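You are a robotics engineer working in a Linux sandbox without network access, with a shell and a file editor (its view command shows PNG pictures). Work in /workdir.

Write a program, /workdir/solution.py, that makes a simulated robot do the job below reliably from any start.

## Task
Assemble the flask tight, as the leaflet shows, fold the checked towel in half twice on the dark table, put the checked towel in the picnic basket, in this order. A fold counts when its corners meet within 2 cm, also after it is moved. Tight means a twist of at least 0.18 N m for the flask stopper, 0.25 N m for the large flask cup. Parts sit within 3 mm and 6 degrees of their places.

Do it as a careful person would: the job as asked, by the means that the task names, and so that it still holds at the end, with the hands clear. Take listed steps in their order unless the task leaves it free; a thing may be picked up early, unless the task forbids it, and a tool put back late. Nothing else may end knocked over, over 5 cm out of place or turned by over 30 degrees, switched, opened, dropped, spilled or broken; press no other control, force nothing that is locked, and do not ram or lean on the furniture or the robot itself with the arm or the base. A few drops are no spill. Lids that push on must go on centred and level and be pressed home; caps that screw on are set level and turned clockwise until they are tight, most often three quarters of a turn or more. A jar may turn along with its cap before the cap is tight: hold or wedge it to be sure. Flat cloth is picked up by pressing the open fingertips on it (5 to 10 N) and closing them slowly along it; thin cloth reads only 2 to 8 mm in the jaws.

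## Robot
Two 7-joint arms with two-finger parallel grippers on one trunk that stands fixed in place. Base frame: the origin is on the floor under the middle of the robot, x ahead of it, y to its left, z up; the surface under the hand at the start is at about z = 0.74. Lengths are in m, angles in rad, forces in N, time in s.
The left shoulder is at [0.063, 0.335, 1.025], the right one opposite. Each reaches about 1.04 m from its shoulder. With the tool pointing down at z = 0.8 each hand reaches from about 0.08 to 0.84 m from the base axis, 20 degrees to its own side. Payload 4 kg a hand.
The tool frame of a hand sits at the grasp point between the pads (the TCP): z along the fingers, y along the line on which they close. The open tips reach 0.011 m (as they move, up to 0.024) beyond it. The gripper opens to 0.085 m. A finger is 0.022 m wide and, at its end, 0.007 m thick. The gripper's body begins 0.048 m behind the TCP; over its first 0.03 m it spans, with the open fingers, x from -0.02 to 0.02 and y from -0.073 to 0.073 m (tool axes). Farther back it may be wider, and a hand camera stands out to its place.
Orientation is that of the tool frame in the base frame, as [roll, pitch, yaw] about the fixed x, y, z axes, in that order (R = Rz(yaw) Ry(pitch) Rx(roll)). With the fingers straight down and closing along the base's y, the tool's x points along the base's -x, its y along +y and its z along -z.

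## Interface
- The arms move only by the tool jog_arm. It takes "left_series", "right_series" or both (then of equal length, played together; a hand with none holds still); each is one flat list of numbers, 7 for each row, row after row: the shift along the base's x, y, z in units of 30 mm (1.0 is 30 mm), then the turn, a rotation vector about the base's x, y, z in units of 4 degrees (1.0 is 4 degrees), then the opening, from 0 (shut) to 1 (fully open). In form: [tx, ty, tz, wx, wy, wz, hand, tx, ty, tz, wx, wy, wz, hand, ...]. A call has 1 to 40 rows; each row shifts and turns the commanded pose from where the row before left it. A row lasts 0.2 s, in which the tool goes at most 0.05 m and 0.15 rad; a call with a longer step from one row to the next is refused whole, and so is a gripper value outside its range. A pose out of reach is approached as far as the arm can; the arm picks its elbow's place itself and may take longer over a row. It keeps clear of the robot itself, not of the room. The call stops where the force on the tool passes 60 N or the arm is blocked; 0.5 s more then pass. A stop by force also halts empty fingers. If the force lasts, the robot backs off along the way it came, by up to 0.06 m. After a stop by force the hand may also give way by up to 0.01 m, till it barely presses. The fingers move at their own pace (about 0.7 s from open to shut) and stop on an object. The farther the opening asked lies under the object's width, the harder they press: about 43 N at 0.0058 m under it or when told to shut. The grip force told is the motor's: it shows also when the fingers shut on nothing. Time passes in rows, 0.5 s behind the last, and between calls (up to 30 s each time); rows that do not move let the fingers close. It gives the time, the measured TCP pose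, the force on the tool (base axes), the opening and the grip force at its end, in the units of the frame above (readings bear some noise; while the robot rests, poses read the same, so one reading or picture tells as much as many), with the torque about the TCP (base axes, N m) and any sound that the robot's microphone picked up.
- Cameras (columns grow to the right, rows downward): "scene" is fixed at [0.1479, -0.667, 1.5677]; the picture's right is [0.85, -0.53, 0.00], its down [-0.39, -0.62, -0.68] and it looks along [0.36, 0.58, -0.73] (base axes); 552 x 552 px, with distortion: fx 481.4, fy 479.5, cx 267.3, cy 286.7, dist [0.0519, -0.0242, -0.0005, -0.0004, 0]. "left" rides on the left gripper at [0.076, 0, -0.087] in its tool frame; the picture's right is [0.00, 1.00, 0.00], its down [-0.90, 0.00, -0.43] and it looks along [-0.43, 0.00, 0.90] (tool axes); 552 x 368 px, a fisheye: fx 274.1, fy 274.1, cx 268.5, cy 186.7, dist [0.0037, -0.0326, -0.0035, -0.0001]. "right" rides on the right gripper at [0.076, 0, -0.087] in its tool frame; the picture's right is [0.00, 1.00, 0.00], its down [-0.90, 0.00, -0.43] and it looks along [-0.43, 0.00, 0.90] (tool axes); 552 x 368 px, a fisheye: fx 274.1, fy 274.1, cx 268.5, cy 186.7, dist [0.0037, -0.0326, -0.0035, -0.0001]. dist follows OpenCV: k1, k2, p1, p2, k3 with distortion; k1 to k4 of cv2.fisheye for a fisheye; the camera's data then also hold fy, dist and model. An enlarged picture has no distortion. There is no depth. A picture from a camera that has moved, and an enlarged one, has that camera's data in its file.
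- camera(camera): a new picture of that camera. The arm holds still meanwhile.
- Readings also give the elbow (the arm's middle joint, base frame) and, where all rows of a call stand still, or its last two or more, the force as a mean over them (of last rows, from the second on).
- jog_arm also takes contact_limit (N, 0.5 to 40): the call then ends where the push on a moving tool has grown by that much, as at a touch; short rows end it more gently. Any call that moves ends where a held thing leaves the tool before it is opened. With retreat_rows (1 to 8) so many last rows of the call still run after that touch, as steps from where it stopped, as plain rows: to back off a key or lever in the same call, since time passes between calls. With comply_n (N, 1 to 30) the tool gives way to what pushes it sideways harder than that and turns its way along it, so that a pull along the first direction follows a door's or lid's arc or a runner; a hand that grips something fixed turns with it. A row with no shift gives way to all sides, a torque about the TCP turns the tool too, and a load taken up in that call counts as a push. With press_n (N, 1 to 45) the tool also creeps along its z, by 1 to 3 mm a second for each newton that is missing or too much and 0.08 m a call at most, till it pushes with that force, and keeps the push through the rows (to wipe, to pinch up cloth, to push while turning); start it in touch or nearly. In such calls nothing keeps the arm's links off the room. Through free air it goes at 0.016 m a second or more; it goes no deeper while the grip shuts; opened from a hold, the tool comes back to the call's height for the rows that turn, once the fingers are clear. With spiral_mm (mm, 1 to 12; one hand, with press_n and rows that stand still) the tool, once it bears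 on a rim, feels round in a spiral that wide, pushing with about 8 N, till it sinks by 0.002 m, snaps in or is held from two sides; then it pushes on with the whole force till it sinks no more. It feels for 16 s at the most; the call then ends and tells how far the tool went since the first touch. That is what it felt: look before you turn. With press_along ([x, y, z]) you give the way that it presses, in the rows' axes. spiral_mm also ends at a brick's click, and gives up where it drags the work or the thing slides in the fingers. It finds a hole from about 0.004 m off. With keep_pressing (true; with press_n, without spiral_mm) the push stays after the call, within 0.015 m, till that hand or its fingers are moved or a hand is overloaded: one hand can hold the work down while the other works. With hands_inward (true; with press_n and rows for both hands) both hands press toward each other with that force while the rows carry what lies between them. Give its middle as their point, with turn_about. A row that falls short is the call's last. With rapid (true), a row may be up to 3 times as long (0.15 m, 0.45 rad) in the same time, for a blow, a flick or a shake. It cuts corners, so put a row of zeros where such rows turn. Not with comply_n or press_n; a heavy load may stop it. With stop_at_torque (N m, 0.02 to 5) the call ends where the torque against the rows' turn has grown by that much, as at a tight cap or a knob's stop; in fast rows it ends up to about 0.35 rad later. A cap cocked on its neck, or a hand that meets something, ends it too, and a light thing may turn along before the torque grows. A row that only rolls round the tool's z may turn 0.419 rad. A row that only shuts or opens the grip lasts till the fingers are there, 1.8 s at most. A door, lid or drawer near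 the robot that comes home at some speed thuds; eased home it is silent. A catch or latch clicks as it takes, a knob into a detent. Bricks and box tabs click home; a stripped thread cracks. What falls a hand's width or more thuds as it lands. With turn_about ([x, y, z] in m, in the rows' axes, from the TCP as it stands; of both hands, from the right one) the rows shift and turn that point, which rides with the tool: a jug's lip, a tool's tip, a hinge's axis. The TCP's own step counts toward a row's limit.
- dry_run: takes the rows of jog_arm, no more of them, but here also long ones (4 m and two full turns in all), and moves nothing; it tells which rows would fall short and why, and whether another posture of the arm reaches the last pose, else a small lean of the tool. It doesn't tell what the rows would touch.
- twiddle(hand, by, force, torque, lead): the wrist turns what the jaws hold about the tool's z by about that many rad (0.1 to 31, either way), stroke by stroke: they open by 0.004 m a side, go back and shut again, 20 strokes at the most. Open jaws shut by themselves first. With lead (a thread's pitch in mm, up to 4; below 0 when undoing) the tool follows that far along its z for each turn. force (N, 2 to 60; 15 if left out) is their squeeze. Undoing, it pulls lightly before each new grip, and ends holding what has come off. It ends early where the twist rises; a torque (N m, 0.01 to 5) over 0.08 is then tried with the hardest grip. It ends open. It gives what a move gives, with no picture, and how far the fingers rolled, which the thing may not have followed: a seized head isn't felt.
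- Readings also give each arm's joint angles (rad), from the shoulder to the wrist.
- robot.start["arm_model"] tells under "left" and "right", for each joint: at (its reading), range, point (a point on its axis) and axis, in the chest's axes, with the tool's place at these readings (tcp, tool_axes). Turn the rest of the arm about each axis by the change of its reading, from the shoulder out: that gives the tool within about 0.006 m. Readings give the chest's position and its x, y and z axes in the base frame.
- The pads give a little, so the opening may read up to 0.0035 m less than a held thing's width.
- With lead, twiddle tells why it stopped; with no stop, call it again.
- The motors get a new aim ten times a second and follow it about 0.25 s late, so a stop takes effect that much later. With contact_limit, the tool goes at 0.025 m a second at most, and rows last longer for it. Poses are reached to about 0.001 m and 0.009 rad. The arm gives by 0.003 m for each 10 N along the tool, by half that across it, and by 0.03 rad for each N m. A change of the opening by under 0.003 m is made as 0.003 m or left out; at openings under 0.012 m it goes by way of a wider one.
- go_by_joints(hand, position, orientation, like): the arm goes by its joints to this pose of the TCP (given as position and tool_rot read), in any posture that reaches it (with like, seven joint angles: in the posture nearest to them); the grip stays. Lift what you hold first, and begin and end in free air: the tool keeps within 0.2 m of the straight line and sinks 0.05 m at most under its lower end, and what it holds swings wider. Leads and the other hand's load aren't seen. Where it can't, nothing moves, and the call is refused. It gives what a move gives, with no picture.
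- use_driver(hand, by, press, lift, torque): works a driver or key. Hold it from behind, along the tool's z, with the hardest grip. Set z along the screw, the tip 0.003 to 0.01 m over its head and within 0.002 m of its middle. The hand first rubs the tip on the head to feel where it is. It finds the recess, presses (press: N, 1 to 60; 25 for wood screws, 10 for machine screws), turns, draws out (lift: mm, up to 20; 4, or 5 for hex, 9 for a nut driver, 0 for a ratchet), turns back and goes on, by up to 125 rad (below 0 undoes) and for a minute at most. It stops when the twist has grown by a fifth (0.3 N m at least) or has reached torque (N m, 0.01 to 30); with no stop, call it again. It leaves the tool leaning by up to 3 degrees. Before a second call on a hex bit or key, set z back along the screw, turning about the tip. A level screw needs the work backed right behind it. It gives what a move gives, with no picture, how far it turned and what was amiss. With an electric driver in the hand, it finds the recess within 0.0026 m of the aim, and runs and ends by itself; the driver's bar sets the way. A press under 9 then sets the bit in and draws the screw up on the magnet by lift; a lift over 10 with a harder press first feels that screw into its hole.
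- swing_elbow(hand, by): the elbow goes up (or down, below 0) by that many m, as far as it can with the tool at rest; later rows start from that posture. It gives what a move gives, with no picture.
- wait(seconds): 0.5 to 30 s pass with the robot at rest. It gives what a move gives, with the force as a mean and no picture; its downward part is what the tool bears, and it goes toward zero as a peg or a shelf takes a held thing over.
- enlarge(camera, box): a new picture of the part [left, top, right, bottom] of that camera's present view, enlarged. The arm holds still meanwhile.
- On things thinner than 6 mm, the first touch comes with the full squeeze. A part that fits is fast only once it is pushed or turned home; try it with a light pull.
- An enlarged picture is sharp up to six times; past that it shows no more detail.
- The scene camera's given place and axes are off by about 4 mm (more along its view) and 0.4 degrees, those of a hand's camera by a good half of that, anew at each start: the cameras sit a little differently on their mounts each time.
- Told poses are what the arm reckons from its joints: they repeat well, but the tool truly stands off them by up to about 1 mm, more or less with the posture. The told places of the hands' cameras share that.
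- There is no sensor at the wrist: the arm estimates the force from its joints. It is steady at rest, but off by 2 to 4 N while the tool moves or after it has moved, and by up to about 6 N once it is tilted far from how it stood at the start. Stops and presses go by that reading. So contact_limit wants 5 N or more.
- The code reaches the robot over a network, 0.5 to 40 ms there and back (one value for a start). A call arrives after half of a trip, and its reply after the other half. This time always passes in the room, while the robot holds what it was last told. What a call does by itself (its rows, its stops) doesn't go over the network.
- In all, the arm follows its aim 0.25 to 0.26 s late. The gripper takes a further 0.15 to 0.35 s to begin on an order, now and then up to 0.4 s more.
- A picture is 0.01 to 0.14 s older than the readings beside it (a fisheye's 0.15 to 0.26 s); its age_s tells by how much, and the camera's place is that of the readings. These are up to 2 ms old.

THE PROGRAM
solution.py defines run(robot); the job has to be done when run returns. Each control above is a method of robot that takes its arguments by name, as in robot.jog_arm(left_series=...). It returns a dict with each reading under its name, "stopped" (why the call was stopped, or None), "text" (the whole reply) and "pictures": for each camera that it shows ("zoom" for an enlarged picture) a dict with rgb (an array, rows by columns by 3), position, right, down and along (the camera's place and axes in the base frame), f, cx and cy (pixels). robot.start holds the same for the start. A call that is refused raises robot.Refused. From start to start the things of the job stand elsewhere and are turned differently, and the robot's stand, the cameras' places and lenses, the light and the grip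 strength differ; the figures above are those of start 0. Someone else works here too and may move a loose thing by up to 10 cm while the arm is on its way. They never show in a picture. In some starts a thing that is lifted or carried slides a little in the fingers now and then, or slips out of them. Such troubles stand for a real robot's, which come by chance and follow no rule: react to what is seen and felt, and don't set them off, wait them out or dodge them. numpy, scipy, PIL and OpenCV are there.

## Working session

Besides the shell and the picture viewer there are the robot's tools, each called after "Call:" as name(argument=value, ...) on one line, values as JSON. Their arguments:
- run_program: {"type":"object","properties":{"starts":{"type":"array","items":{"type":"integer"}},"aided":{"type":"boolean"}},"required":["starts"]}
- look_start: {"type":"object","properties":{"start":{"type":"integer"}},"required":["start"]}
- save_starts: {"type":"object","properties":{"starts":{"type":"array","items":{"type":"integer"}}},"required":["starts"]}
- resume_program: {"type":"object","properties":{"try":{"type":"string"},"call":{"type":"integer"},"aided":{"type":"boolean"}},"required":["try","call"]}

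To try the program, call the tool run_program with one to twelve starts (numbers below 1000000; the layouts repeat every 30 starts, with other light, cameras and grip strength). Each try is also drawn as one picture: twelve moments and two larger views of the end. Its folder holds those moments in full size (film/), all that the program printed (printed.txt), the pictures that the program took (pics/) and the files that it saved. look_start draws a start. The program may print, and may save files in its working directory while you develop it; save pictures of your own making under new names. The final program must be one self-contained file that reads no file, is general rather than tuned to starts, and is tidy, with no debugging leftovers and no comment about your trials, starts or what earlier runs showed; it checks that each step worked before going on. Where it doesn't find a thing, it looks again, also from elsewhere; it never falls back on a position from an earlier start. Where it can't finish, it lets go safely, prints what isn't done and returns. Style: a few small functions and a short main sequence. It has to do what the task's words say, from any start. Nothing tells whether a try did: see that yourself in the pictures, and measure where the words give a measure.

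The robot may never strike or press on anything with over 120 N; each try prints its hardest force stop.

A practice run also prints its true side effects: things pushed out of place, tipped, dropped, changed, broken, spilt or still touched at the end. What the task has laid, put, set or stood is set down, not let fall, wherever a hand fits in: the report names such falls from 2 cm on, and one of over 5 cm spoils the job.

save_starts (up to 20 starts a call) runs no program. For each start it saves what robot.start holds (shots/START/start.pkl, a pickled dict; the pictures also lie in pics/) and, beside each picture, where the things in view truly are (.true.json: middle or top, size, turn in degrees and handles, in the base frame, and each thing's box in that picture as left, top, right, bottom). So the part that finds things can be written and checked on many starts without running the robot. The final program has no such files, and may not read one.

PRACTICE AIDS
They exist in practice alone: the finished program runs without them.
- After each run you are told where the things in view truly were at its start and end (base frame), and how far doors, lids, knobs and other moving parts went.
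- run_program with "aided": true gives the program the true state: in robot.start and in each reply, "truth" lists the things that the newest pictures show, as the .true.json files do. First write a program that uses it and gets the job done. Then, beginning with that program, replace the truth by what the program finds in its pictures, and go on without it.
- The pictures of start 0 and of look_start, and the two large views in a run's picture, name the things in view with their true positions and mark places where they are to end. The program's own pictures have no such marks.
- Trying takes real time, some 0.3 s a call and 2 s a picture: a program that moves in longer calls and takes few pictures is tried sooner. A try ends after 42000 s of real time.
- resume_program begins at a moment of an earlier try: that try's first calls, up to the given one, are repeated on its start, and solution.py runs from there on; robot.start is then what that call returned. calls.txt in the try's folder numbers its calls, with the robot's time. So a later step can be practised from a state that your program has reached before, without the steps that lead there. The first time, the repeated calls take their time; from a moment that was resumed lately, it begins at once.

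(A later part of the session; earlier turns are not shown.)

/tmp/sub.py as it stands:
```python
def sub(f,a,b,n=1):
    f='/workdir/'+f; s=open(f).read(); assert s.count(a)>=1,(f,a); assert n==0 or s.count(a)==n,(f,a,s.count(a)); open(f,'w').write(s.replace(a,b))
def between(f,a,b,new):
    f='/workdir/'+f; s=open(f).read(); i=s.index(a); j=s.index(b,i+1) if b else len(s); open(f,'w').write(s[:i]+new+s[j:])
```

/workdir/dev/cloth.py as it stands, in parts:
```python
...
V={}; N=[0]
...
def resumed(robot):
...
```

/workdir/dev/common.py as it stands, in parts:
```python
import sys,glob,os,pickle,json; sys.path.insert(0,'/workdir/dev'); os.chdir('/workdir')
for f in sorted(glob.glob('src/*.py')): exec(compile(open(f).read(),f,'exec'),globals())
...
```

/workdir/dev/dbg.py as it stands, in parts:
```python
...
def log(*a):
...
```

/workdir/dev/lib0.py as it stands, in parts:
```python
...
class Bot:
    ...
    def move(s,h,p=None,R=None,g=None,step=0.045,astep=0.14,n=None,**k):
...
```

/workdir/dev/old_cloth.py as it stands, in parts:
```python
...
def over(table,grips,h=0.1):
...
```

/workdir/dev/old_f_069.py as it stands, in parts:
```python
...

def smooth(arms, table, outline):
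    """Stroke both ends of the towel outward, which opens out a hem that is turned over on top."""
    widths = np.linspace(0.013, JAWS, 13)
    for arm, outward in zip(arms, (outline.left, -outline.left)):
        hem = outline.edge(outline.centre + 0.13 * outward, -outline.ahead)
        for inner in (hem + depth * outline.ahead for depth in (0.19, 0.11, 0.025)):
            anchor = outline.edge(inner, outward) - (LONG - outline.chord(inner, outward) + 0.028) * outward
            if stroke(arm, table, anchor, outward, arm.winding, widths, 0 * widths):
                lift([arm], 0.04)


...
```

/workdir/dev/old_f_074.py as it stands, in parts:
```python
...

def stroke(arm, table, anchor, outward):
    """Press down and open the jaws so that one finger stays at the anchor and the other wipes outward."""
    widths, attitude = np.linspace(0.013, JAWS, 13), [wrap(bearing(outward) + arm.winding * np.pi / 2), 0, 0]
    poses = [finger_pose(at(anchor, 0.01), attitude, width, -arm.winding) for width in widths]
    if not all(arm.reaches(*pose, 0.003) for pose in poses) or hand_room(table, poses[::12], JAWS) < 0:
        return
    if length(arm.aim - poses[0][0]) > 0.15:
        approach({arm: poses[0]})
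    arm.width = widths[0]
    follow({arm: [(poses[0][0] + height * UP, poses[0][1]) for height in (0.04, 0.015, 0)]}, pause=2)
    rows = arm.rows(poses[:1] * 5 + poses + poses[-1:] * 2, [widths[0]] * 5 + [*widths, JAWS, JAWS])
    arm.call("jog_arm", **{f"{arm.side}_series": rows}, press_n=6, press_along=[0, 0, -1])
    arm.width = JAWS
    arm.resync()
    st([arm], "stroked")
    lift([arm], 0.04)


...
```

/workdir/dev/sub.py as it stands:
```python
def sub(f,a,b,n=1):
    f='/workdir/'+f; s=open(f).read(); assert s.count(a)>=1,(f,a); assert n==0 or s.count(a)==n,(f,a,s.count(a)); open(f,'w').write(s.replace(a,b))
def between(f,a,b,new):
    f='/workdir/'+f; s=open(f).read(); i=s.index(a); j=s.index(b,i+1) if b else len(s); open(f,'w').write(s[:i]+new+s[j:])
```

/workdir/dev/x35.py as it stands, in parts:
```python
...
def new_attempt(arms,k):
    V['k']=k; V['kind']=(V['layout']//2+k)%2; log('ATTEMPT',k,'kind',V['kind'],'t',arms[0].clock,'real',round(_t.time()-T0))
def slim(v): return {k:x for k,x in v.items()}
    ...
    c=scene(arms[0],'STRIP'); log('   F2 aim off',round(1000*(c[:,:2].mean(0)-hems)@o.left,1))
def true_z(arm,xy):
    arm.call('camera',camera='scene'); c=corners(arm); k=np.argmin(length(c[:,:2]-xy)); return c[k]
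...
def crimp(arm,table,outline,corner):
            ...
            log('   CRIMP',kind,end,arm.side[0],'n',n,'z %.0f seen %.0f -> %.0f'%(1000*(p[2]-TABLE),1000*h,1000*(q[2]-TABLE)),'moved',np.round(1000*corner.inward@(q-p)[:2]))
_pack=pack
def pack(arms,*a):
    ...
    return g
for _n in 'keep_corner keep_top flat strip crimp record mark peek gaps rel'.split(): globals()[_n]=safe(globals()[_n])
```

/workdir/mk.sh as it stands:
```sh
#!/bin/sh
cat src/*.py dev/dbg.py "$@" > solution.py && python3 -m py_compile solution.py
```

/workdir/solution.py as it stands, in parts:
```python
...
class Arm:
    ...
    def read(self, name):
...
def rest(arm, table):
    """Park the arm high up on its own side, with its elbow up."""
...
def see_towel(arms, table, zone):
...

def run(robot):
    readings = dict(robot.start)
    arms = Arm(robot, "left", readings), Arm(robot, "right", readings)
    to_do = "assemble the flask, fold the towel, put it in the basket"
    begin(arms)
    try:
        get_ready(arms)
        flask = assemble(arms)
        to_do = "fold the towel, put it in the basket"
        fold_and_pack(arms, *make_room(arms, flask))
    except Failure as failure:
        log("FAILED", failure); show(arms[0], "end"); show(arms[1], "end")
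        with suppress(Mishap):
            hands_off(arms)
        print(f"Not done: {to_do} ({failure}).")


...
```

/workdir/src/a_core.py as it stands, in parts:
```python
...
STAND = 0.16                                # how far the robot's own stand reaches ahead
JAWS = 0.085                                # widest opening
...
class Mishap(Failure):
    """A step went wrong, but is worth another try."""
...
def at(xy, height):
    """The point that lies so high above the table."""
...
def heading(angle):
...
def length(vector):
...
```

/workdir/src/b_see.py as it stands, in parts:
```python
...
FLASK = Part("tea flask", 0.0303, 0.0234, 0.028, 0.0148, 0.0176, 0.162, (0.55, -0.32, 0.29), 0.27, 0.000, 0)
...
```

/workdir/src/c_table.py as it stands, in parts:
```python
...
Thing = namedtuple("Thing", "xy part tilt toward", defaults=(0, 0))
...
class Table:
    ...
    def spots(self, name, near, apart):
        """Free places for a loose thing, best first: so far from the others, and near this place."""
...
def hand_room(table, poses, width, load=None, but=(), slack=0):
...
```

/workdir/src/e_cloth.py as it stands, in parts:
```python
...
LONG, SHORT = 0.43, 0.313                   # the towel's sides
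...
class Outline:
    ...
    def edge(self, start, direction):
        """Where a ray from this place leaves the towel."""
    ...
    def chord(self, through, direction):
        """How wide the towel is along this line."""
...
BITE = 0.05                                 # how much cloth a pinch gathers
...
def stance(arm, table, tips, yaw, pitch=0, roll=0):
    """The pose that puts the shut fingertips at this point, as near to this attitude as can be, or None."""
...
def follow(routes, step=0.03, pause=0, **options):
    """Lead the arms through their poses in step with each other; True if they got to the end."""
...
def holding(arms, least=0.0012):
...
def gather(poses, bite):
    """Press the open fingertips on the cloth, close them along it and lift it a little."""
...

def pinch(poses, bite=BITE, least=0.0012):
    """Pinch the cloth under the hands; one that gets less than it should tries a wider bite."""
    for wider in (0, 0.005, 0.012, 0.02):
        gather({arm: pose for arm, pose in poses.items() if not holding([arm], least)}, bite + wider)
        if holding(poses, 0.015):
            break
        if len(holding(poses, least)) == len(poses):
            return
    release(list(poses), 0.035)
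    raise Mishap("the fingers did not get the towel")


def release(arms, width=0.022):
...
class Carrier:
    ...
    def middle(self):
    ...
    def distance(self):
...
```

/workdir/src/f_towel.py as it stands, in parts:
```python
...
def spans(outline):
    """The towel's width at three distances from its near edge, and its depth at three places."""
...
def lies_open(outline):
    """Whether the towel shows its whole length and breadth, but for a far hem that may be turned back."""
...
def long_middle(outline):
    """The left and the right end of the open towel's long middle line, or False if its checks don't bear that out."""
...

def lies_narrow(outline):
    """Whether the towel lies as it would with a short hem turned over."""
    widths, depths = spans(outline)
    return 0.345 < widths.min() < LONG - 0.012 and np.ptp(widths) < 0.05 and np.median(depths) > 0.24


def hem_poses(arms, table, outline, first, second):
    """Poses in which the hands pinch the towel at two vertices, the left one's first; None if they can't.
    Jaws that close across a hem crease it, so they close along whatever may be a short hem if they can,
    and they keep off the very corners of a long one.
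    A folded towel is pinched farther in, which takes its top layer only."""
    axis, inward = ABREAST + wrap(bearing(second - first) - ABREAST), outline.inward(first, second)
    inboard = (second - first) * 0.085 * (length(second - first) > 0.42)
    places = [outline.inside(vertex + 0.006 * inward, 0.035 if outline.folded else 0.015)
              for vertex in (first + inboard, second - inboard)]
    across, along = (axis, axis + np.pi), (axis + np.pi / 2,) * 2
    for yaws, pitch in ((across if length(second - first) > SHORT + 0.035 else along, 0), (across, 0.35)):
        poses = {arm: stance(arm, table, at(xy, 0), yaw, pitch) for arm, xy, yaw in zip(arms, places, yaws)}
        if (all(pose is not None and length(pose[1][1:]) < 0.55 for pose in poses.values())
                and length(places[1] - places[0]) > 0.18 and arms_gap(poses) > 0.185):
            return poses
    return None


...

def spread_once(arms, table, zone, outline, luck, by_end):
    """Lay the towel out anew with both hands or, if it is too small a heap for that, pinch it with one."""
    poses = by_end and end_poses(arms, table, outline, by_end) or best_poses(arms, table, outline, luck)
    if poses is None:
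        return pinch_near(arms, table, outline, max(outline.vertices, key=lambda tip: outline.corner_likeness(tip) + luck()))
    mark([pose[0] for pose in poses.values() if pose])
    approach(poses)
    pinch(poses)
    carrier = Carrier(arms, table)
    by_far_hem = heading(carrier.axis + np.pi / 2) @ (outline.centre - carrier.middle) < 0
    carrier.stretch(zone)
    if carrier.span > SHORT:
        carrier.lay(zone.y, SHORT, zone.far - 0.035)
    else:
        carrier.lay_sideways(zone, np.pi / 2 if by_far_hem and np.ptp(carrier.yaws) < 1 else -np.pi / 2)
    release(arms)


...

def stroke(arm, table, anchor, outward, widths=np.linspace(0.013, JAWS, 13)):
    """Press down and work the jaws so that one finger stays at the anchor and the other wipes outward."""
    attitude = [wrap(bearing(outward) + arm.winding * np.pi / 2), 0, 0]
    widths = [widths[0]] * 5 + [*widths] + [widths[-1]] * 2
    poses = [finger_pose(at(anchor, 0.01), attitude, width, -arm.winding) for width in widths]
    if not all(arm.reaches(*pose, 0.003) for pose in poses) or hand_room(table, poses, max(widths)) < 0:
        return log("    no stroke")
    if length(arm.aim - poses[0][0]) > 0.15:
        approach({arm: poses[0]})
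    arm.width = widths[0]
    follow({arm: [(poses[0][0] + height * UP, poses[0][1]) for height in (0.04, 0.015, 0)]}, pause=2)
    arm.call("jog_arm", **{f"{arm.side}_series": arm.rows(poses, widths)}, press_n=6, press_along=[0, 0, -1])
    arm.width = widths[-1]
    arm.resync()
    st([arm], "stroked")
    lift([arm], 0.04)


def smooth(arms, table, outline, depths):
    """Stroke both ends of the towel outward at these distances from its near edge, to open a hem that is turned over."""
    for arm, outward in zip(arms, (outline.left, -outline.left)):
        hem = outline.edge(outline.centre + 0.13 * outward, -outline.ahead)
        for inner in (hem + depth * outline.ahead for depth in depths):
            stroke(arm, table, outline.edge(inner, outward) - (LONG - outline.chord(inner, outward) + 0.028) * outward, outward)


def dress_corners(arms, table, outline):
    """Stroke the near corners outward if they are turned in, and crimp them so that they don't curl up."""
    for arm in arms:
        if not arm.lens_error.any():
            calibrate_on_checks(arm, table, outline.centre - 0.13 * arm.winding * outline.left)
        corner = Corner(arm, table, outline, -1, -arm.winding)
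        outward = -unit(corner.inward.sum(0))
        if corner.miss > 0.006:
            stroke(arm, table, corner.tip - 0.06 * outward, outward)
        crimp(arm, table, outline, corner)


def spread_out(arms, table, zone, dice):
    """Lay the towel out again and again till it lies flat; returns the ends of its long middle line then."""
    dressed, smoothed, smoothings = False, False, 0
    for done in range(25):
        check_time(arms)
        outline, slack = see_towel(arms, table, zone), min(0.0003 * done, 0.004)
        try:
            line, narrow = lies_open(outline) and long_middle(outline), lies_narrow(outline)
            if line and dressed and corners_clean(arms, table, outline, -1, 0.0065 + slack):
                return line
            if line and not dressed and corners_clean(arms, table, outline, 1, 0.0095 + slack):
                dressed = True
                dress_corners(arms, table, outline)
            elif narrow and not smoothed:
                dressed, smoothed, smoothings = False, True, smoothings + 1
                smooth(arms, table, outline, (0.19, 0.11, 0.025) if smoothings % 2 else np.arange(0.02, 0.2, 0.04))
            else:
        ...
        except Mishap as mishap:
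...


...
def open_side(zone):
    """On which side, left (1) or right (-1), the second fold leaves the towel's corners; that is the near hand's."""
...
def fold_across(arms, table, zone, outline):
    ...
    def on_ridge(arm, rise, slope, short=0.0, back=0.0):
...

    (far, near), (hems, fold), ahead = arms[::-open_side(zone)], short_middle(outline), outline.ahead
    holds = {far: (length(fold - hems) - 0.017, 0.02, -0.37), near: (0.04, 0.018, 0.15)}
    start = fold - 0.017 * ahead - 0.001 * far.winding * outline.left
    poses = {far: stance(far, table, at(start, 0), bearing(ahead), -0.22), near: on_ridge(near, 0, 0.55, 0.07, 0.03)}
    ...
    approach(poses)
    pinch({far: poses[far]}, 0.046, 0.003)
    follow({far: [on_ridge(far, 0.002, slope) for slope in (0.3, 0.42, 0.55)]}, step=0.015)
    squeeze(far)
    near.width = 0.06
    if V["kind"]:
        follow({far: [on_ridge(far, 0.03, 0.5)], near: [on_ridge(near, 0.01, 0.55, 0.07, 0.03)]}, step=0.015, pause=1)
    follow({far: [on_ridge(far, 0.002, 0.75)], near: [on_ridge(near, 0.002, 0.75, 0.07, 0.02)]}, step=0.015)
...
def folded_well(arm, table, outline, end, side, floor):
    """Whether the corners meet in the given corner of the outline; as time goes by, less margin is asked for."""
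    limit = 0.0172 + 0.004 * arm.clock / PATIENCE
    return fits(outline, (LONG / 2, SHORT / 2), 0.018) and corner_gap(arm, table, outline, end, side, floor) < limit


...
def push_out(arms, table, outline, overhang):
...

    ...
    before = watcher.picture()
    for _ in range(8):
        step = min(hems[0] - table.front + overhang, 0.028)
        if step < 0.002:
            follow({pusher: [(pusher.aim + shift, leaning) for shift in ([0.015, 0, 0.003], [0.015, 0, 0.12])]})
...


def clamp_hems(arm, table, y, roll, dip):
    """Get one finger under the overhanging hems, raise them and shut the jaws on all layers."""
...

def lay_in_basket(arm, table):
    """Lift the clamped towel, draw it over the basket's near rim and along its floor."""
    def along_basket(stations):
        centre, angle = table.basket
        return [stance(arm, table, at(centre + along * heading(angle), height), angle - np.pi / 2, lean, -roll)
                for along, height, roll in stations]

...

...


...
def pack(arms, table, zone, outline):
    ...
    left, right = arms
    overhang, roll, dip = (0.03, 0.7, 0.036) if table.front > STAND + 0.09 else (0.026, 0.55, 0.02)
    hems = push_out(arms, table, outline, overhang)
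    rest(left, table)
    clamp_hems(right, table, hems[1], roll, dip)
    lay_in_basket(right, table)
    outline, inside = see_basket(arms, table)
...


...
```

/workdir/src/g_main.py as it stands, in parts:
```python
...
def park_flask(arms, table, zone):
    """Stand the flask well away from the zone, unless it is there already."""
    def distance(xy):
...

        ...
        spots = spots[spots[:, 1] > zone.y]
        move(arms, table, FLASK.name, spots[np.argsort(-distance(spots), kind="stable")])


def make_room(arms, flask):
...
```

```bash
cd /workdir && cat src/d_flask.py
```

```text
# ---------------------------------------------------------------- finding and carrying parts

Load = namedtuple("Load", "part hang")      # hang: the TCP's height above the part's foot
LEANS = (0, 0.2, 0.35, 0.5, 0.65)           # pitches that take a hand beyond its upright reach


def lens_over(point, attitude, distance=0.187):
    """Where the TCP stands when the hand camera is straight above this point."""
    return point + distance * UP - tool_axes(attitude) @ LENS


def measure(arm, thing):
    """The thing, placed exactly by its top face as seen from above; None if it doesn't stand upright about there."""
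    part, top = thing.part, at(thing.xy, thing.part.height)
    picture = arm.close_up(top, part.rim + 0.016)
    centre, contrast = fit_rims(picture, top, rims_of(part), 0.009)
    face = sample(picture, (centre + max((part.hole + part.rim) / 2, part.rim - 0.003) * SPOKES)[None])
    unlike = np.percentile(stray(tones(face, arm.wood), part), 80)
    plain = np.arange(max(part.hole + 0.0014, 0.004), part.rim - 0.0014, 0.0002)
    rings = rim_contrast(picture, centre, plain).max() if len(plain) > 10 else 0
    log("measure", part.name, part.height, (centre - top)[:2], "c", contrast / len(rims_of(part)), "u", unlike, "r", rings, "true", miss(arm, part.name, centre))
    if contrast < part.clear * len(rims_of(part)) or unlike > 0.65 or rings > 0.36 and thing.tilt != 0:
        return None
    return Thing(centre[:2], part)


def examine(arm, thing):
    """How a thing that was dropped stands or lies, as seen from above; None if it isn't about there."""
    picture = arm.close_up(at(thing.xy, thing.part.radius), extent(thing.part) + 0.03)
    merit, xy, tilt, toward = fit_silhouette(picture, arm.wood, thing.part, thing.xy)
    log("examine", thing.part.name, merit, xy, tilt, toward, V["fits"], tru(arm, thing.part.name))
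    fallen = Thing(xy, thing.part, tilt, toward) if merit > 0.27 else None
    return measure(arm, fallen if fallen and tilt == UPSIDE_DOWN else thing) or fallen


def look_around(arm, table, thing, wide):
    """Likely places of a thing, from new pictures near where it was or over a wide stretch of the table."""
    views, name = [], thing.part.name
    for x in (table.front + 0.14, table.back - 0.14) if wide else thing.xy[:1]:
        for sideways in (-0.3, -0.1, 0.1, 0.3) if wide else (-0.09, 0, 0.09):
            target = at((x, thing.xy[1] + sideways), 0)
            attitude = np.array([bearing(target - arm.shoulder) / 2, 0.2, 0])
            travel(arm, table, draw_in(arm, lens_over(target, attitude, 0.44), attitude), attitude, pause=3)
            views.append(arm.picture())

    def free(xy):
        return table.holds(xy) & (table.apart(xy, [name]) > 0.03) & (length(xy - thing.xy) < (0.6 if wide else 0.2))

    upright = candidates(thing.part, views, free)
    if thing.tilt == 0:
        return upright
    fallen = fallen_candidates(thing.part, views, free)
    return fallen[:1] + upright[:1] + fallen[1:] + upright[1:]


def locate(arm, table, name):
    """Look straight down on a thing and note how it stands; search for it if it isn't there."""
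    last = table.things[name]
    for search in (None, "near", "wide", "wide"):
        for xy in look_around(arm, table, last, search == "wide") if search else [last.xy] * (last.tilt == 0):
            table.things[name] = guess = last._replace(xy=xy)
            top = at(xy, last.part.height)
            room, attitude = best_attitude(arm, table, lambda pose: [lens_over(top, pose)], arm.width, LEANS)
            if room > 0:
                travel(arm, table, lens_over(top, attitude), attitude, pause=3)
                thing = measure(arm, guess) if last.tilt == 0 else examine(arm, guess)
                if thing:
                    table.things[name] = thing
                    return thing
        table.things[name] = last = last._replace(tilt=None) if search == "wide" else last
    raise Failure(f"the {name} is nowhere to be seen")


def grasp_point(thing, attitude):
    """Where the TCP stands to hold a thing by its top."""
    part = thing.part
    tips = at(thing.xy, max(part.height - part.hold, 0.002 + 0.011 * np.sin(attitude[1])))
    return tips - tip_reach(2 * part.waist) * tool_axes(attitude)[:, 2]


def open_width(part):
    return min(2 * part.waist + 0.022, JAWS)


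def grasp_attitude(arm, table, thing, pitch=0, **choice):
    """The best attitude with this pitch in which the arm can take or leave a thing, or None."""
    def poses_of(attitude):
        return [grasp_point(thing, attitude) + lift * UP for lift in (0, 0.05)]

    room, attitude = best_attitude(arm, table, poses_of, open_width(thing.part), [pitch], [thing.part.name], **choice)
    return attitude if room > 0.003 else None


def holds(arm):
    return abs(arm.opening - 2 * arm.load.part.waist) < 0.004


def pick(arm, table, thing, attitude):
    """Take hold of a thing that was just located."""
    name, grasp = thing.part.name, grasp_point(thing, attitude)
    arm.width = open_width(thing.part)
    travel(arm, table, grasp + (thing.part.hold + 0.012) * UP, attitude)
    if not arm.go(grasp + 0.001 * UP, contact_limit=9):
        raise Mishap(f"the fingers met something beside the {name}")
    arm.settle(grasp, attitude)
    arm.grip(0)
    arm.load = Load(thing.part, grasp[2] - TABLE)
    del table.things[name]
    show(arm, "picked " + name)
    if not holds(arm):
        raise Mishap(f"the fingers missed the {name}")


def let_go(arm):
    """Open the fingers and draw them up off the load."""
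    part, arm.load = arm.load.part, None
    arm.grip(min(2 * part.waist + 0.016, JAWS))
    arm.go(arm.aim + (part.hold + 0.01) * UP)


def lower(arm, table, xy, attitude):
    """Carry the load to this place and lower it till it touches the table."""
    stand = grasp_point(Thing(xy, arm.load.part), attitude)
    travel(arm, table, stand + 0.025 * UP, attitude)
    arm.go(stand - 0.003 * UP, contact_limit=6)


def put_down(arm, table, spots):
    """Stand the load on the first of these places that the arm can get to."""
    part = arm.load.part
    for xy in spots:
        attitude = grasp_attitude(arm, table, Thing(xy, part), arm.attitude[1])
        if attitude is not None:
            lower(arm, table, xy, attitude)
            table.things[part.name] = Thing(xy, part)
            return let_go(arm)
    raise Failure(f"there is no room for the {part.name}")


def turning_place(arm, table, name, pitches, heights):
    """A free place, and a yaw with which the hand can swing from the first pitch and height to the second there."""
    stations = [*zip(pitches, heights)] + [(pitch, max(heights) + 0.04) for pitch in np.linspace(*pitches, 4)]
    choices = []
    for xy in table.spots(name, arm.aim[:2], 0.14):
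        for yaw in bearing(xy - arm.shoulder[:2]) + np.outer([1.6, 1.9, 1.3, 2.2, 1, 0.6, 0.2], [1, -1]).ravel():
            poses = [(at(xy, height), np.array([yaw, pitch, 0])) for pitch, height in stations]
            if all(arm.reaches(*pose) and arm.posture(*pose)[5] > 0.3 and abs(arm.posture(*pose)[6]) < 2.6 for pose in poses):
                choices.append((hand_room(table, poses, 2 * arm.load.part.waist + 0.02), xy, yaw))
                if choices[-1][0] > 0.005:
                    return xy, yaw
    room, *place = max(choices, key=lambda choice: choice[0], default=[-1])
    if room < -0.012:
        raise Failure(f"there is no room to turn the {name} upright")
    return place


def pad_point(height, pitch, width):
    """The point between the pads (tool axes) that takes a thing at this height; for a low one, their lower corner."""
    inset = min(0.011, (height - 0.002) / (np.cos(pitch) + abs(np.sin(pitch))))
    return np.array([np.clip(-pitch / 0.3, -1, 1) * (0.011 - inset), 0, tip_reach(width) - inset])


def tip_up(arm, shape, xy, tilt, pitches):
    """Take the part between the fingers anew at the first pitch, lift it, and set it down at the second."""
    width, height = 2 * shape.grip[0], grip_height(shape, tilt)
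    first, second = (np.array([arm.attitude[0], pitch, 0]) for pitch in pitches)
    arm.grip(width + 0.008)
    play({arm: [(at(xy, height) - tool_axes(attitude) @ pad_point(height, attitude[1], width), attitude)
                for attitude in np.linspace(arm.attitude, first, 16)[1:]]})
    arm.grip(0)
    show(arm, "regripped")
    rested = at(xy, grip_height(shape, tilt - np.ptp(pitches))) - tool_axes(second) @ pad_point(height, first[1], width)
    above = at(rested, np.hypot(*shape.grip) + 0.035)
    if not holds(arm) or not (arm.go(above, step=0.02) and arm.go(above, second)):
        raise Mishap(f"the {arm.load.part.name} got away")
    arm.go(rested - 0.003 * UP, contact_limit=7)
    show(arm, "tipped")


def lying_grasp(arm, table, thing):
    """A fallen part as a lump that is taken from above, and the attitude for that (camera toward its top at best) or None."""
    part, height = thing.part, grip_height(SHAPES[thing.part.name], thing.tilt)
    top = part.height if thing.tilt == UPSIDE_DOWN else height + part.radius
    lump = Thing(thing.xy, part._replace(radius=max(part.radius, part.height / 2), waist=SHAPES[part.name].grip[0],
                                         height=top, hold=top - height + 0.011))
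    attitudes = (grasp_attitude(arm, table, lump, yaws=thing.toward + np.arange(-2 * np.pi, 5, step))
                 for step in ([0.15] if thing.tilt == UPSIDE_DOWN else [2 * np.pi, np.pi]))
    return lump, next((attitude for attitude in attitudes if attitude is not None), None)


def stand_up(arm, table, thing):
    """Carry a fallen part to a roomy place and turn it upright there, in one or two strokes.
    A flask that is held with its neck away from the camera is only laid there, to be taken the other way round."""
    part, tilt, (lump, attitude) = thing.part, thing.tilt, lying_grasp(arm, table, thing)
    turns = [tilt] if tilt < UPSIDE_DOWN else [2.0] if part is SEAL else [LYING, LYING]
    forward = tilt == UPSIDE_DOWN or np.cos(attitude[0] - thing.toward) > 0
    pitches = turns[0] * np.array([-0.35, 0.65] if forward else [0.65, -0.35])
    pick(arm, table, lump, attitude)
    xy, yaw = turning_place(arm, table, part.name, pitches, (0.025, max(0.025, part.height / 2)))
    lower(arm, table, xy, np.array([yaw, 0, 0]))
    for done in range(len(turns) if forward or part.name != FLASK.name else 0):
        tip_up(arm, SHAPES[part.name], xy, tilt - sum(turns[:done]), pitches)
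    arm.load, table.things[part.name] = None, Thing(xy, part, None)
    arm.grip(open_width(lump.part))
    arm.go(arm.aim - 0.06 * arm.axes[:, 2])
    arm.go(at(arm.aim, max(part.height + 0.05, 0.15)))
    arm.go(attitude=[yaw, 0, 0])


def pick_up_fallen(arms, table, thing):
    """Stand a fallen part up with the nearer arm that can take it; if neither can, move its nearest neighbour away."""
    for arm, other in sorted((arms, arms[::-1]), key=lambda pair: length(thing.xy - pair[0].shoulder[:2])):
        if lying_grasp(arm, table, thing)[1] is not None:
            rest(other, table)
            return stand_up(arm, table, thing)
    standing = {name: length(other.xy - thing.xy) for name, other in table.things.items() if other.tilt == 0}
    if min(standing.values(), default=1) > 0.14:
        raise Failure(f"the {thing.part.name} lies where no hand can take it")
    name = min(standing, key=standing.get)
    move(arms, table, name, table.spots(name, table.things[name].xy, 0.15))


def find(arm, other, table, name):
    """Locate a thing with this arm, and get it upright if it has fallen over."""
    for _ in range(7):
        rest(other, table)
        if elbow_astray(arm) and not arm.load:
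            rest(arm, table)
        thing = locate(arm, table, name)
        if thing.tilt == 0:
            return thing
        if arm.load:
            raise Mishap(f"the {name} has fallen over")
        pick_up_fallen((arm, other), table, thing)
    raise Failure(f"the {name} would not stand")


def move(arms, table, name, spots):
    """Carry a thing to the first of these places that one of the arms can bring it to."""
    arms = sorted(arms, key=lambda arm: length(table.things[name].xy - arm.shoulder[:2]))
    thing = find(*arms, table, name)
    grasps = [(arm, grasp_attitude(arm, table, thing, pitch)) for pitch in LEANS for arm in arms]
    for xy in spots:
        for arm, attitude in grasps:
            if attitude is not None and grasp_attitude(arm, table, Thing(xy, thing.part), attitude[1]) is not None:
                if arm is not arms[0] and length(find(*arms[::-1], table, name).xy - thing.xy) > 0.008:
                    raise Mishap(f"the {name} was shifted")
                pick(arm, table, table.things[name], attitude)
                return put_down(arm, table, [xy])
    raise Failure(f"neither hand can move the {name}")


def recover(arms, table):
    """After a mishap: stand a held part on the table, or note where one was lost."""
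    for arm in arms:
        if arm.load:
            part = arm.load.part
            if holds(arm):
                put_down(arm, table, table.spots(part.name, arm.aim[:2], 0.11))
            else:
                table.things[part.name] = Thing(arm.position[:2], part)
                let_go(arm)
            table.things[part.name] = Thing(table.things[part.name].xy, table.parts[part.name], None)


def persist(arms, table, step, *arguments):
    """Do a step, starting it anew after each mishap."""
    for _ in range(6):
        try:
            recover(arms, table)
            return step(arms, table, *arguments)
        except Mishap as mishap:
            print(f"{mishap}; trying again")
            log("MISHAP", mishap); show(arms[0], "mishap"); show(arms[1], "mishap")
    raise Failure(f"{step.__name__} kept going wrong")


# ---------------------------------------------------------------- assembling the flask

def workable(arms, table, xy, margin=0.0):
    """Whether the first arm can build on a flask here while the second holds it from the side."""
    builder, holder = (length(xy - arm.shoulder[:2]) for arm in arms)
    return np.min([builder - 0.355, 0.605 - builder, holder - 0.725, 0.975 - holder,
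                   table.grid.lookup(table.to_tall, xy) - 0.145, xy[..., 0] - table.front - 0.04], 0) > margin


def work_spots(arms, table):
    spots = table.spots(FLASK.name, table.things[FLASK.name].xy, 0.12)
    return spots[workable(arms, table, spots, 0.007)]


def share_roles(arms, table):
    """(builder, holder): the arm that can take more of the parts builds."""
    def merit(pair):
        within = sum(grasp_attitude(pair[0], table, table.things[part.name]) is not None for part in PARTS)
        return len(work_spots(pair, table)) > 0, within

    return max((arms, arms[::-1]), key=merit)


def calibrate(arm, table, point, sight):
    """Find a camera's sideways error by looking down on a point from three sides; sight() tells where it seems to be."""
    equations, sightings = [], []
    for turn in (-1.4, 0, 1.4):
        attitude = np.array([bearing(point - arm.shoulder) + turn, 0, 0])
        travel(arm, table, lens_over(point, attitude), attitude, pause=3)
        sightings.append(sight())
        equations.append(np.hstack([np.eye(2), arm.axes[:2, :2]]))
    solution, residue = np.linalg.lstsq(np.vstack(equations), np.hstack(sightings), rcond=None)[:2]
    log("calibrate", arm.side, solution, np.sqrt(residue))
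    if residue[0] > 0.0015 ** 2:
        raise Mishap("the camera's sightings disagree")
    arm.lens_error += np.append(solution[2:], 0)


def calibrate_on_flask(arms, table):
    def sight():
        seen = measure(arms[0], flask)
        if not seen:
            raise Mishap("the flask went out of sight")
        return seen.xy

    flask = find(*arms, table, FLASK.name)
    calibrate(arms[0], table, at(flask.xy, FLASK.height), sight)


def set_up(arms, table, apart):
    """Stand the flask where both arms can work on it, unless it is there and so far from the loose parts."""
    xy = table.things[FLASK.name].xy
    if table.things[FLASK.name].tilt != 0 or not workable(arms, table, xy) or table.apart(xy, [FLASK.name]) < apart:
        move(arms, table, FLASK.name, work_spots(arms, table))


def in_hand(arm):
    """The edges on the load's top as the hand camera sees them, on a grid that is fixed in the hand."""
    part, hang = arm.load
    arm.go(pause=1)
    top = arm.position + arm.axes[:, 2] * (hang - part.height)
    cells = Grid([-part.rim - 0.008] * 2, [part.rim + 0.008] * 2, 0.0003).xy
    view = np.sqrt(sample(arm.close_up(top, part.rim + 0.012), top + cells @ arm.axes[:, :2].T))
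    edges = np.sqrt(length(np.concatenate(np.gradient(cv2.GaussianBlur(view, (0, 0), 1.5), axis=(0, 1)), -1)))
    return edges, length(cells)


def slip(part, before, after):
    """How far the load's top has shifted between two sights of it in the hand."""
    (first, radius), (second, _), inner = before, after, (slice(20, -20),) * 2
    rims = np.min([np.abs(radius - rim) for rim in rims_of(part)], 0) < 0.005
    match = cv2.matchTemplate(second, np.float32((first - first[rims].mean()) * rims)[inner], cv2.TM_CCORR)
    log("slip", np.subtract(cv2.minMaxLoc(match)[3], 20) * 0.3)
    return 0.0003 * length(np.subtract(cv2.minMaxLoc(match)[3], 20))


def take(arms, table, part):
    """The builder takes a part with its fingers upright, once it stands where that can be done."""
    builder = arms[0]
    if grasp_attitude(builder, table, table.things[part.name]) is None:
        spots = table.spots(part.name, table.things[FLASK.name].xy, 0.12)
        move(arms, table, part.name, (xy for xy in spots if grasp_attitude(builder, table, Thing(xy, part)) is not None))
    thing = find(*arms, table, part.name)
    attitude = grasp_attitude(builder, table, thing)
    if attitude is None:
        raise Mishap(f"the {part.name} got out of reach")
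    pick(builder, table, thing, attitude)


def lower_onto(arm, xy, depth):
    """Lower the TCP over the flask, feeling for the way in if need be; True if it bears at that height.
    A thread may take hold somewhat higher."""
    for spiral, slack in ((0, 0.003), (3, 0.007 if arm.load.part.thread else 0.003)):
        if spiral:
            arm.go(pause=2, press_n=8, spiral_mm=spiral)
            show(arm, "spiral")
            xy = arm.position[:2]
        touched = not arm.go(at(xy, depth - 0.012), pause=1, contact_limit=7)
        log("over seat", arm.position[2] - TABLE - depth, touched)
        if arm.position[2] - TABLE < depth + slack:
            return touched
    return False


def hold_flask(holder, table, xy):
    """Take the flask by its sleeve from the side and press it to the table; returns the way back."""
    def approach(turn):
        attitude = np.array([bearing(xy - holder.shoulder[:2]) + turn, 1.35, 0])
        back = -np.append(heading(attitude[0]), 0)
        return [(at(xy, height) + out * back, attitude) for out, height in ((0.2, 0.37), (0.1, 0.115), (0, 0.092))]

    ways = [way for way in map(approach, (0, 0.15, -0.15, 0.3, -0.3)) if all(holder.reaches(*pose) for pose in way)]
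    ways.sort(key=lambda way: -min(hand_room(table, way, JAWS, but=[FLASK.name]), 0.015))
    holder.grip(JAWS)
    way = next((way for way in ways if holder.swing(*way[0])), None)
    if way is None:
        raise Mishap("the second hand cannot reach the flask")
    holder.go(*way[1])
    holder.settle(*way[2])
    holder.grip(0)
    holder.go(pause=3, press_n=16, press_along=[0, 0, -1], keep_pressing=True)
    show(holder, "holding")
    return way[::-1]


def release_flask(holder, way):
    holder.go(holder.position + 0.0003 * UP)
    holder.grip(JAWS)
    for pose in way[1:]:
        holder.go(*pose)
    holder.swing(*rest_pose(holder))


def tighten(arm, part):
    """Screw the held part down its whole thread; True once a further stroke meets the full twist at its start."""
    turned = 0
    for _ in range(4):
        reply = arm.call("twiddle", hand=arm.side, by=20, force=20, torque=TWISTS[part.name], lead=1000 * LEAD)
        arm.resync()
        arm.width = arm.opening
        turned += reply["fingers rolled"]
        show(arm, "twiddle"); log("   ", tru(arm, part.name))
        if "twist at the wrist rose" in reply["text"] and reply["fingers rolled"] < 1:
            return turned > 0.7 * 2 * np.pi * part.thread / LEAD
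    return False


def topped_with(part):
    """The flask with this part on top; till the large cup is on, it is still taken by its own shoulder."""
    height = part.seat + part.height
    topped = part._replace(name=FLASK.name, radius=FLASK.radius, height=height)
    return topped if part is LARGE_CUP else topped._replace(waist=FLASK.waist, hold=height - RING.seat - RING.height - 0.002)


def mount(arms, table, part):
    """Take a part and seat it on the flask."""
    builder, holder = arms
    set_up(arms, table, 0.06)
    take(arms, table, part)
    hang, gripped = builder.load.hang, in_hand(builder)
    xy, flask = find(*arms, table, FLASK.name)[:2]
    if not workable(arms, table, xy):
        raise Mishap("the flask was shifted")
    if slip(part, gripped, in_hand(builder)) > 0.0015 or not holds(builder):
        raise Mishap(f"the {part.name} slid in the fingers")
    attitude = np.array([bearing(xy - builder.shoulder[:2]), 0, 0])
    travel(builder, table, at(xy, flask.height + hang + 0.025), attitude)
    builder.settle(at(xy, flask.height + hang + 0.01), attitude)
    if not lower_onto(builder, xy, max(part.seat + part.thread + hang, flask.height - PALM)):
        builder.go(at(builder.aim, flask.height + hang + 0.02))
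        raise Mishap(f"the {part.name} did not go on")
    if part is not SLEEVE:
        builder.go(pause=3, press_n=10)
    tight = True
    if part.thread:
        way = hold_flask(holder, table, builder.position[:2])
        tight = tighten(builder, part)
    let_go(builder)
    builder.go(at(builder.aim, max(flask.height, part.seat + part.height) + 0.04))
    if part.thread:
        release_flask(holder, way)
    if not tight:
        raise Failure(f"the {part.name} did not get tight")
    if part.seat + part.height > flask.height:
        table.parts[FLASK.name] = topped_with(part)
        table.things[FLASK.name] = Thing(builder.position[:2], table.parts[FLASK.name])


def assemble(arms):
    """Build the flask up from its parts, in the leaflet's order; returns it as it stands then."""
    views = survey(arms)
    pickle.dump(views, open("survey.pkl", "wb"))
    table = Table(views)
    for part in (FLASK, *PARTS):
        places = candidates(part, views, lambda xy: table.holds(xy) & (table.apart(xy) > 0.035))
        table.things[part.name] = Thing(places[0] if places else np.array([table.front + 0.2, 0.2]), part)
        log("first", part.name, np.round(V["scores"], 2), miss(arms[0], part.name, table.things[part.name].xy, True))
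        table.wipe(table.things[part.name].xy, part.radius)
    arms = share_roles(arms, table)
    log("builder", arms[0].side)
    persist(arms, table, set_up, 0.1)
    persist(arms, table, calibrate_on_flask)
    for part in PARTS:
        persist(arms, table, mount, part)
        log("mounted", part.name, arms[0].readings["clock"])
    flask = persist(arms, table, lambda arms, table: find(*arms, table, FLASK.name))
    rest_both(arms, table)
    return flask
```

```bash
cd /workdir && cat > /tmp/ed9.py <<'EOF'
import sys; sys.path.insert(0,'/workdir/dev')
from sub import *
F='src/f_towel.py'
# 1. no crimps
sub(F,'def stroke(arm, table, anchor, outward, widths=np.linspace(0.013, JAWS, 13)):','def stroke(arm, table, anchor, outward):')
sub(F,'    widths = [widths[0]] * 5 + [*widths] + [widths[-1]] * 2\n','    widths = [0.013] * 5 + [*np.linspace(0.013, JAWS, 13)] + [JAWS] * 2\n')
sub(F,'hand_room(table, poses, max(widths)) < 0:\n        return log("    no stroke")','hand_room(table, poses, JAWS) < 0:\n        log("    no stroke")\n        return')
sub(F,'''"""Stroke the near corners outward if they are turned in, and crimp them so that they don't curl up."""''','"""Stroke the near corners outward if they are turned in."""')
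sub(F,'        crimp(arm, table, outline, corner)\n','')
# 2. narrow policy
between(F,'def lies_narrow','def hem_poses','''def turned_over(outline):
    """By how much the towel is too narrow if it lies as it would with a short hem turned over, else 0."""
    widths, depths = spans(outline)
    missing = LONG - widths.min()
    return missing * (0.012 < missing < 0.085 and np.ptp(widths) < 0.05 and np.median(depths) > 0.24)


''')
between(F,'def smooth','def dress_corners','''def smooth(arms, table, outline):
    """Stroke both ends of the towel outward, to open a hem that is turned over."""
    for arm, outward in zip(arms, (outline.left, -outline.left)):
        hem = outline.edge(outline.centre + 0.13 * outward, -outline.ahead)
        for inner in (hem + depth * outline.ahead for depth in (0.19, 0.11, 0.025)):
            stroke(arm, table, outline.edge(inner, outward) - (LONG - outline.chord(inner, outward) + 0.028) * outward, outward)


''')
sub(F,'dressed, smoothed, smoothings = False, False, 0','dressed = smoothed = False')
sub(F,'line, narrow = lies_open(outline) and long_middle(outline), lies_narrow(outline)','line, missing = lies_open(outline) and long_middle(outline), turned_over(outline)')
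between(F,'            elif narrow and not smoothed:','                spread_once(','''            elif 0 < missing < 0.03 and not smoothed:
                dressed, smoothed = False, True
                smooth(arms, table, outline)
            else:
                dressed, smoothed, by_end = False, False, dice.choice((1, -1)) if missing else 0
''')
# 4. second fold
sub(F,'''    if V["kind"]:
        follow({far: [on_ridge(far, 0.03''','''    follow({far: [on_ridge(far, 0.03''')
sub(F,'length(fold - hems) - 0.017, 0.02','length(fold - hems) - V["inset"], 0.02')
sub(F,'start = fold - 0.017 * ahead','start = fold - V["inset"] * ahead')
sub(F,'pinch({far: poses[far]}, 0.046, 0.003)','pinch({far: poses[far]}, 0.046)')
E='src/e_cloth.py'
between(E,'def pinch(','def release','''def pinch(poses, bite=BITE):
    """Pinch the cloth under the hands; one that gets none tries a wider bite."""
    for wider in (0, 0.005, 0.012, 0.02):
        gather({arm: pose for arm, pose in poses.items() if not holding([arm])}, bite + wider)
        if holding(poses, 0.015):
            break
        if len(holding(poses)) == len(poses):
            return
    release(list(poses), 0.035)
    raise Mishap("the fingers did not get the towel")


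''')
# 5. packing
sub(F,'''    for _ in range(8):
        step = min(hems[0] - table.front + overhang, 0.028)
        if step < 0.002:''','''    for _ in range(10):
        step = min(0.8 * (hems[0] - table.front + overhang), 0.028)
        if step < 0.002:''')
sub(F,'(0.03, 0.7, 0.036) if table.front > STAND + 0.09 else (0.026, 0.55, 0.02)','(0.029, 0.7, 0.036) if table.front > STAND + 0.09 else (0.026, 0.55, 0.02)')
sub(F,'''def lay_in_basket(arm, table):
    """Lift the clamped towel, draw it over the basket's near rim and along its floor."""''','''def lay_in_basket(arm, table, left):
    """Lift the clamped towel, draw it over the basket's near rim and along its floor, so far left of its middle."""''')
sub(F,'''        centre, angle = table.basket
        return [stance(arm, table, at(centre + along * heading(angle), height), angle - np.pi / 2, lean, -roll)''','''        centre, angle = table.basket
        centre = centre + left * heading(angle + np.pi / 2)
        return [stance(arm, table, at(centre + along * heading(angle), height), angle - np.pi / 2, lean, -roll)''')
sub(F,'''    clamp_hems(right, table, hems[1], roll, dip)
    lay_in_basket(right, table)''','''    clamp_hems(right, table, hems[1] + V["off"] * open_side(zone), roll, dip)
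    lay_in_basket(right, table, -0.7 * V["off"] * open_side(zone))''')
# 6. limit
sub(F,'limit = 0.0172 + 0.004 *','limit = 0.0195 + 0.003 *')
# 3. keep well off the parked flask
G='src/g_main.py'
sub(G,'''    """Stand the flask well away from the zone, unless it is there already."""''','''    """Stand the flask well away from the zone, unless it is there already, and give it a wide berth from now on."""''')
sub(G,'''        move(arms, table, FLASK.name, spots[np.argsort(-distance(spots), kind="stable")])
''','''        move(arms, table, FLASK.name, spots[np.argsort(-distance(spots), kind="stable")])
    table.things[FLASK.name] = Thing(table.things[FLASK.name].xy, FLASK._replace(radius=0.05, height=0.23))
''')
EOF
python3 /tmp/ed9.py && sed -n 108,135p src/b_see.py && grep -n "holding(" src/*.py | cut -c1-140 && grep -E "zone|parked" runs/083_start131/log.txt | cut -c1-400
```

```text
# Sizes in m. radius: of the outline; waist: where the pads take it, so far (hold) under its top;
# hole, rim: radii of the top face; tone: that face's colour, as tones() gives it; clear: the least contrast of its rims;
# seat: height of the part's foot in the finished flask; thread: how far it screws down to that.
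Part = namedtuple("Part", "name radius waist hold hole rim height tone clear seat thread")
FLASK = Part("tea flask", 0.0303, 0.0234, 0.028, 0.0148, 0.0176, 0.162, (0.55, -0.32, 0.29), 0.27, 0.000, 0)
SLEEVE = Part("cork sleeve", 0.0303, 0.0303, 0.008, 0.0273, 0.0303, 0.060, (0.25, -0.04, -0.05), 0.25, 0.030, 0)
BAND = Part("grip band", 0.0303, 0.0303, 0.010, 0.0273, 0.0303, 0.018, (0.42, -0.08, -0.65), 0.3, 0.090, 0)
RING = Part("shoulder ring", 0.0282, 0.0282, 0.008, 0.0239, 0.0282, 0.010, (0.15, 0.20, -0.12), 0.3, 0.130, 0)
INFUSER = Part("leaf infuser", 0.0173, 0.0173, 0.005, 0.0109, 0.0173, 0.050, (0.70, -0.31, 0.31), 0.45, 0.120, 0)
SEAL = Part("stopper seal", 0.0174, 0.0174, 0.007, 0.0079, 0.0174, 0.012, (-0.30, 0.65, 0.23), 0.4, 0.167, 0)
STOPPER = Part("flask stopper", 0.0174, 0.0174, 0.011, 0, 0.0172, 0.023, (-0.15, -0.28, 0.29), 0.4, 0.170, 0.006)
SMALL_CUP = Part("small flask cup", 0.0222, 0.0222, 0.020, 0, 0.0219, 0.048, (0.95, -0.32, 0.28), 0.7, 0.150, 0)
LARGE_CUP = Part("large flask cup", 0.0270, 0.0270, 0.020, 0, 0.0267, 0.062, (0.20, -0.65, 0.14), 0.15, 0.140, 0.0045)
PARTS = (SLEEVE, BAND, RING, INFUSER, SEAL, STOPPER, SMALL_CUP, LARGE_CUP)
TWISTS = {STOPPER.name: 0.3, LARGE_CUP.name: 0.4}       # N m; well over what counts as tight
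LEAD = 0.003                                # pitch of both threads
TONE_WEIGHTS = np.array([0.4, 1.5, 1.0], np.float32)

# A part that has fallen over. hue: the redness and blueness of its side; light: the range of its lightness;
# profile: (radius, height) from the foot up; grip: the (radius, height) where it is taken;
# tilts: the angles from upright at which it may have come to rest.
Shape = namedtuple("Shape", "hue light profile grip tilts")
LYING, UPSIDE_DOWN = np.pi / 2, np.pi
SHAPES = {
    FLASK.name: Shape((-0.6, 0.06), (-3, 3), ((0.0295, 0), (0.0295, 0.03), (0.026, 0.03), (0.026, 0.13)),
                      (0.0267, 0.085), (LYING,)),
    SLEEVE.name: Shape((-0.02, -0.15), (-0.8, 3), ((0.0303, 0), (0.0303, 0.06)), (0.0303, 0.03), (LYING,)),
src/e_cloth.py:317:def holding(arms, least=0.0012):
src/e_cloth.py:364:        gather({arm: pose for arm, pose in poses.items() if not holding([arm])}, bite + wider)
src/e_cloth.py:365:        if holding(poses, 0.015):
src/e_cloth.py:367:        if len(holding(poses)) == len(poses):
src/e_cloth.py:412:        if not self.go(stations, **options) or len(holding(self.arms)) < 2:
src/f_towel.py:114:    keeper = holding(arms)[-1:]
src/f_towel.py:358:        if not follow({arm: route}, **options) or not holding([arm], 0.003):
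zone Zone(near=np.float64(0.3220000000000002), far=np.float64(0.6770000000000002), y=0, ground=Ground(mix=(1, -0.5, -1.3), reach=20)) 0.322 0.84 (array([ 0.5547, -0.4617]), np.float64(-0.0881428908116317)) true Zone(near=0.31999999999999995, far=0.6749999999999999, y=0.0, ground=Ground(mix=(1, -0.5, -1.3), reach=20)) [0.58, 0.41] [0.552, -0.463, -95.0]
parked [0.445 0.475] 629.1
```

```bash
cd /workdir && python3 - <<'EOF'
s=open('dev/x35.py').read()
i=s.index('def true_z'); j=s.index('_pack=pack')
s=s[:i]+s[j:]
s=s.replace("V['kind']=(V['layout']//2+k)%2;","V['kind']=(V['layout']//2+k)%2; V['inset']=(0.011,0.014)[V['kind']];").replace(' strip crimp ',' strip ')
s="V['off']=0.03\n"+s
open('dev/x36.py','w').write(s)
open('dev/r36.py','w').write('''
def run(robot):
    arms,s,table,zone=resumed(robot); V['k']=0; table.front=0.322; zone=zone._replace(near=0.322)
    for a in arms: a.lens_error=np.zeros(3)
    try:
        o=see_towel(arms,table,zone); rest(arms[0],table); _pack(arms,table,zone,o); log('SUCCESS')
    except Mishap as m: log('REDO',m)
''')
EOF
echo "V['off']=0.03" > /tmp/v.py; ./mk.sh dev/layouts.py dev/cloth.py dev/x36.py dev/r36.py /tmp/v.py && python3 dev/names.py solution.py | head
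```

```text
undefined []
unused ['json', 'peek_scene', 'prelude', 'slim'] []
```

Call:
resume_program(try="083_start131", call=896, aided=true)

```text
start 131: the program ran to its end; ended at 1841 s after 66 calls; force stops 1, the hardest at 72 N; side effects: none; picture: runs/084_start131/film.png
truly, at the start (base frame, m): tea flask middle [0.366, 0.185, 0.821], turned 81.0 degrees; cork sleeve middle [0.52, 0.201, 0.77], turned -58.0 degrees; grip band middle [0.614, 0.002, 0.749], turned -47.0 degrees; shoulder ring middle [0.716, 0.263, 0.745], turned 36.0 degrees; leaf infuser middle [0.615, 0.16, 0.765], turned 133.0 degrees; stopper seal middle [0.502, 0.098, 0.746], turned -23.0 degrees; small flask cup middle [0.544, 0.468, 0.764], turned 153.0 degrees; flask stopper middle [0.607, 0.259, 0.751], turned 106.0 degrees; large flask cup middle [0.687, 0.415, 0.771], turned 130.0 degrees; checked towel middle [0.517, -0.142, 0.761], its own corners [[0.517, -0.114, 0.741], [0.616, -0.177, 0.772], [0.525, -0.165, 0.801], [0.464, -0.027, 0.741]], 25% lying open; dark table top [0.58, 0.41, 0.74], turned -90.0 degrees; picnic basket top [0.552, -0.463, 0.745], turned -95.0 degrees; flask leaflet middle [0.768, -0.107, 0.883], turned -90.0 degrees; red airlock middle [0.63, 0.543, 0.778], turned -90.0 degrees; yellow vented lid middle [0.415, 0.59, 0.75], turned -90.0 degrees; airlock bell middle [0.51, 0.6, 0.755], turned -90.0 degrees
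truly, at the end (base frame, m): tea flask middle [0.447, 0.477, 0.821], turned 71.0 degrees; cork sleeve middle [0.447, 0.477, 0.8], turned -16.0 degrees; grip band middle [0.447, 0.477, 0.839], turned 97.0 degrees; shoulder ring middle [0.447, 0.476, 0.875], turned 5.0 degrees; large flask cup middle [0.447, 0.477, 0.911], turned -82.0 degrees; checked towel middle [0.557, -0.455, 0.749], its own corners [[0.673, -0.413, 0.746], [0.674, -0.398, 0.75], [0.67, -0.396, 0.75], [0.668, -0.404, 0.746]], 27% lying open; dark table top [0.58, 0.41, 0.74], turned -90.0 degrees; picnic basket top [0.552, -0.463, 0.745], turned -95.0 degrees; picnic basket middle [0.552, -0.463, 0.767], turned -95.0 degrees; yellow vented lid middle [0.415, 0.59, 0.75], turned -90.0 degrees; airlock bell middle [0.51, 0.6, 0.755], turned -90.0 degrees; red airlock middle [0.63, 0.543, 0.778], turned -90.0 degrees; red vented lid middle [0.415, 0.665, 0.75], turned -90.0 degrees; blue airlock middle [0.63, 0.605, 0.778], turned -90.0 degrees; airlock bell middle [0.51, 0.67, 0.755], turned -90.0 degrees; yellow airlock middle [0.63, 0.667, 0.778], turned -90.0 degrees
```

```bash
cd /workdir; d=$(ls -d runs/* | tail -1); echo $d; cut -c1-170 $d/log.txt
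```

```text
runs/084_start131
elbow reset left [-0.052  0.435 -0.649  1.306  0.26   1.475 -0.572]
SIGHT 0 size [218. 161.] area 0.246 miss [3, 6, 20, 7] t 1739.2 real 3220 [[367,-30,2],[365,-38,5],[370,-41,5],[370,-37,1]] open 0.25 
    drift 0.9939 -16 -2
   pushed 32 t 1758.6 real 3246 [[351,-32,2],[349,-41,5],[354,-44,5],[355,-40,1]] open 0.25 
    drift 0.9933 -27 -1
   pushed 5 t 1760.5 real 3255 [[325,-35,2],[323,-43,5],[328,-46,5],[329,-42,1]] open 0.24 
    drift 0.9928 -28 0
   pushed -23 t 1762.5 real 3264 [[299,-36,-4],[296,-44,0],[300,-48,2],[305,-43,-9]] open 0.24 
    drift 0.9929 -6 1
   pushed -29 t 1763.9 real 3270 [[296,-36,-12],[292,-44,-8],[296,-47,-5],[303,-42,-15]] open 0.25 
    clamped r 4.5/32
   lifted t 1799.3 real 3378 [[416,-32,306],[433,-40,312],[435,-41,313],[399,-20,293]] open 0.06 
basket [ 0.5632 -0.4641 -0.1031] [ 0.5539 -0.464  -0.1028] [0.1409 0.1974 0.0083 0.2108]
   in basket t 1811.3 real 3445 [[632,-408,49],[629,-397,55],[630,-392,50],[651,-412,35]] open 0.24 
elbow reset right [-0.672  0.668 -0.923  1.049  0.522  1.639 -0.098]
SIGHT 1 size [226. 166.] area 0.266 miss [7, 14, 5, 7] t 1825.3 real 3469 [[673,-413,6],[674,-398,10],[670,-396,10],[668,-404,6]] open 0.27 
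    inside 1.0
RESULT t 1825.3 real 3470 [[673,-413,6],[674,-398,10],[670,-396,10],[668,-404,6]] open 0.27 
   max gap xy 17 xyz 18 pairs [10, 4, 16, 9]
    fits [0.0109 0.0098] 1.0653 skew -0.1974
    corner 1 r miss 3.8 true z, off (array([ 6., 10., 10.,  6.]), array([18.,  5.,  8., 13.]))
    corner 2 r miss 0.9 true z, off (array([], dtype=float64), array([], dtype=float64))
    corner 3 r miss 6.1 true z, off (array([], dtype=float64), array([], dtype=float64))
   GAP 15.8 level 15.8 L 218.2 W 163.3 miss 3.8 height 7.0
    flap 0.038
SUCCESS
```

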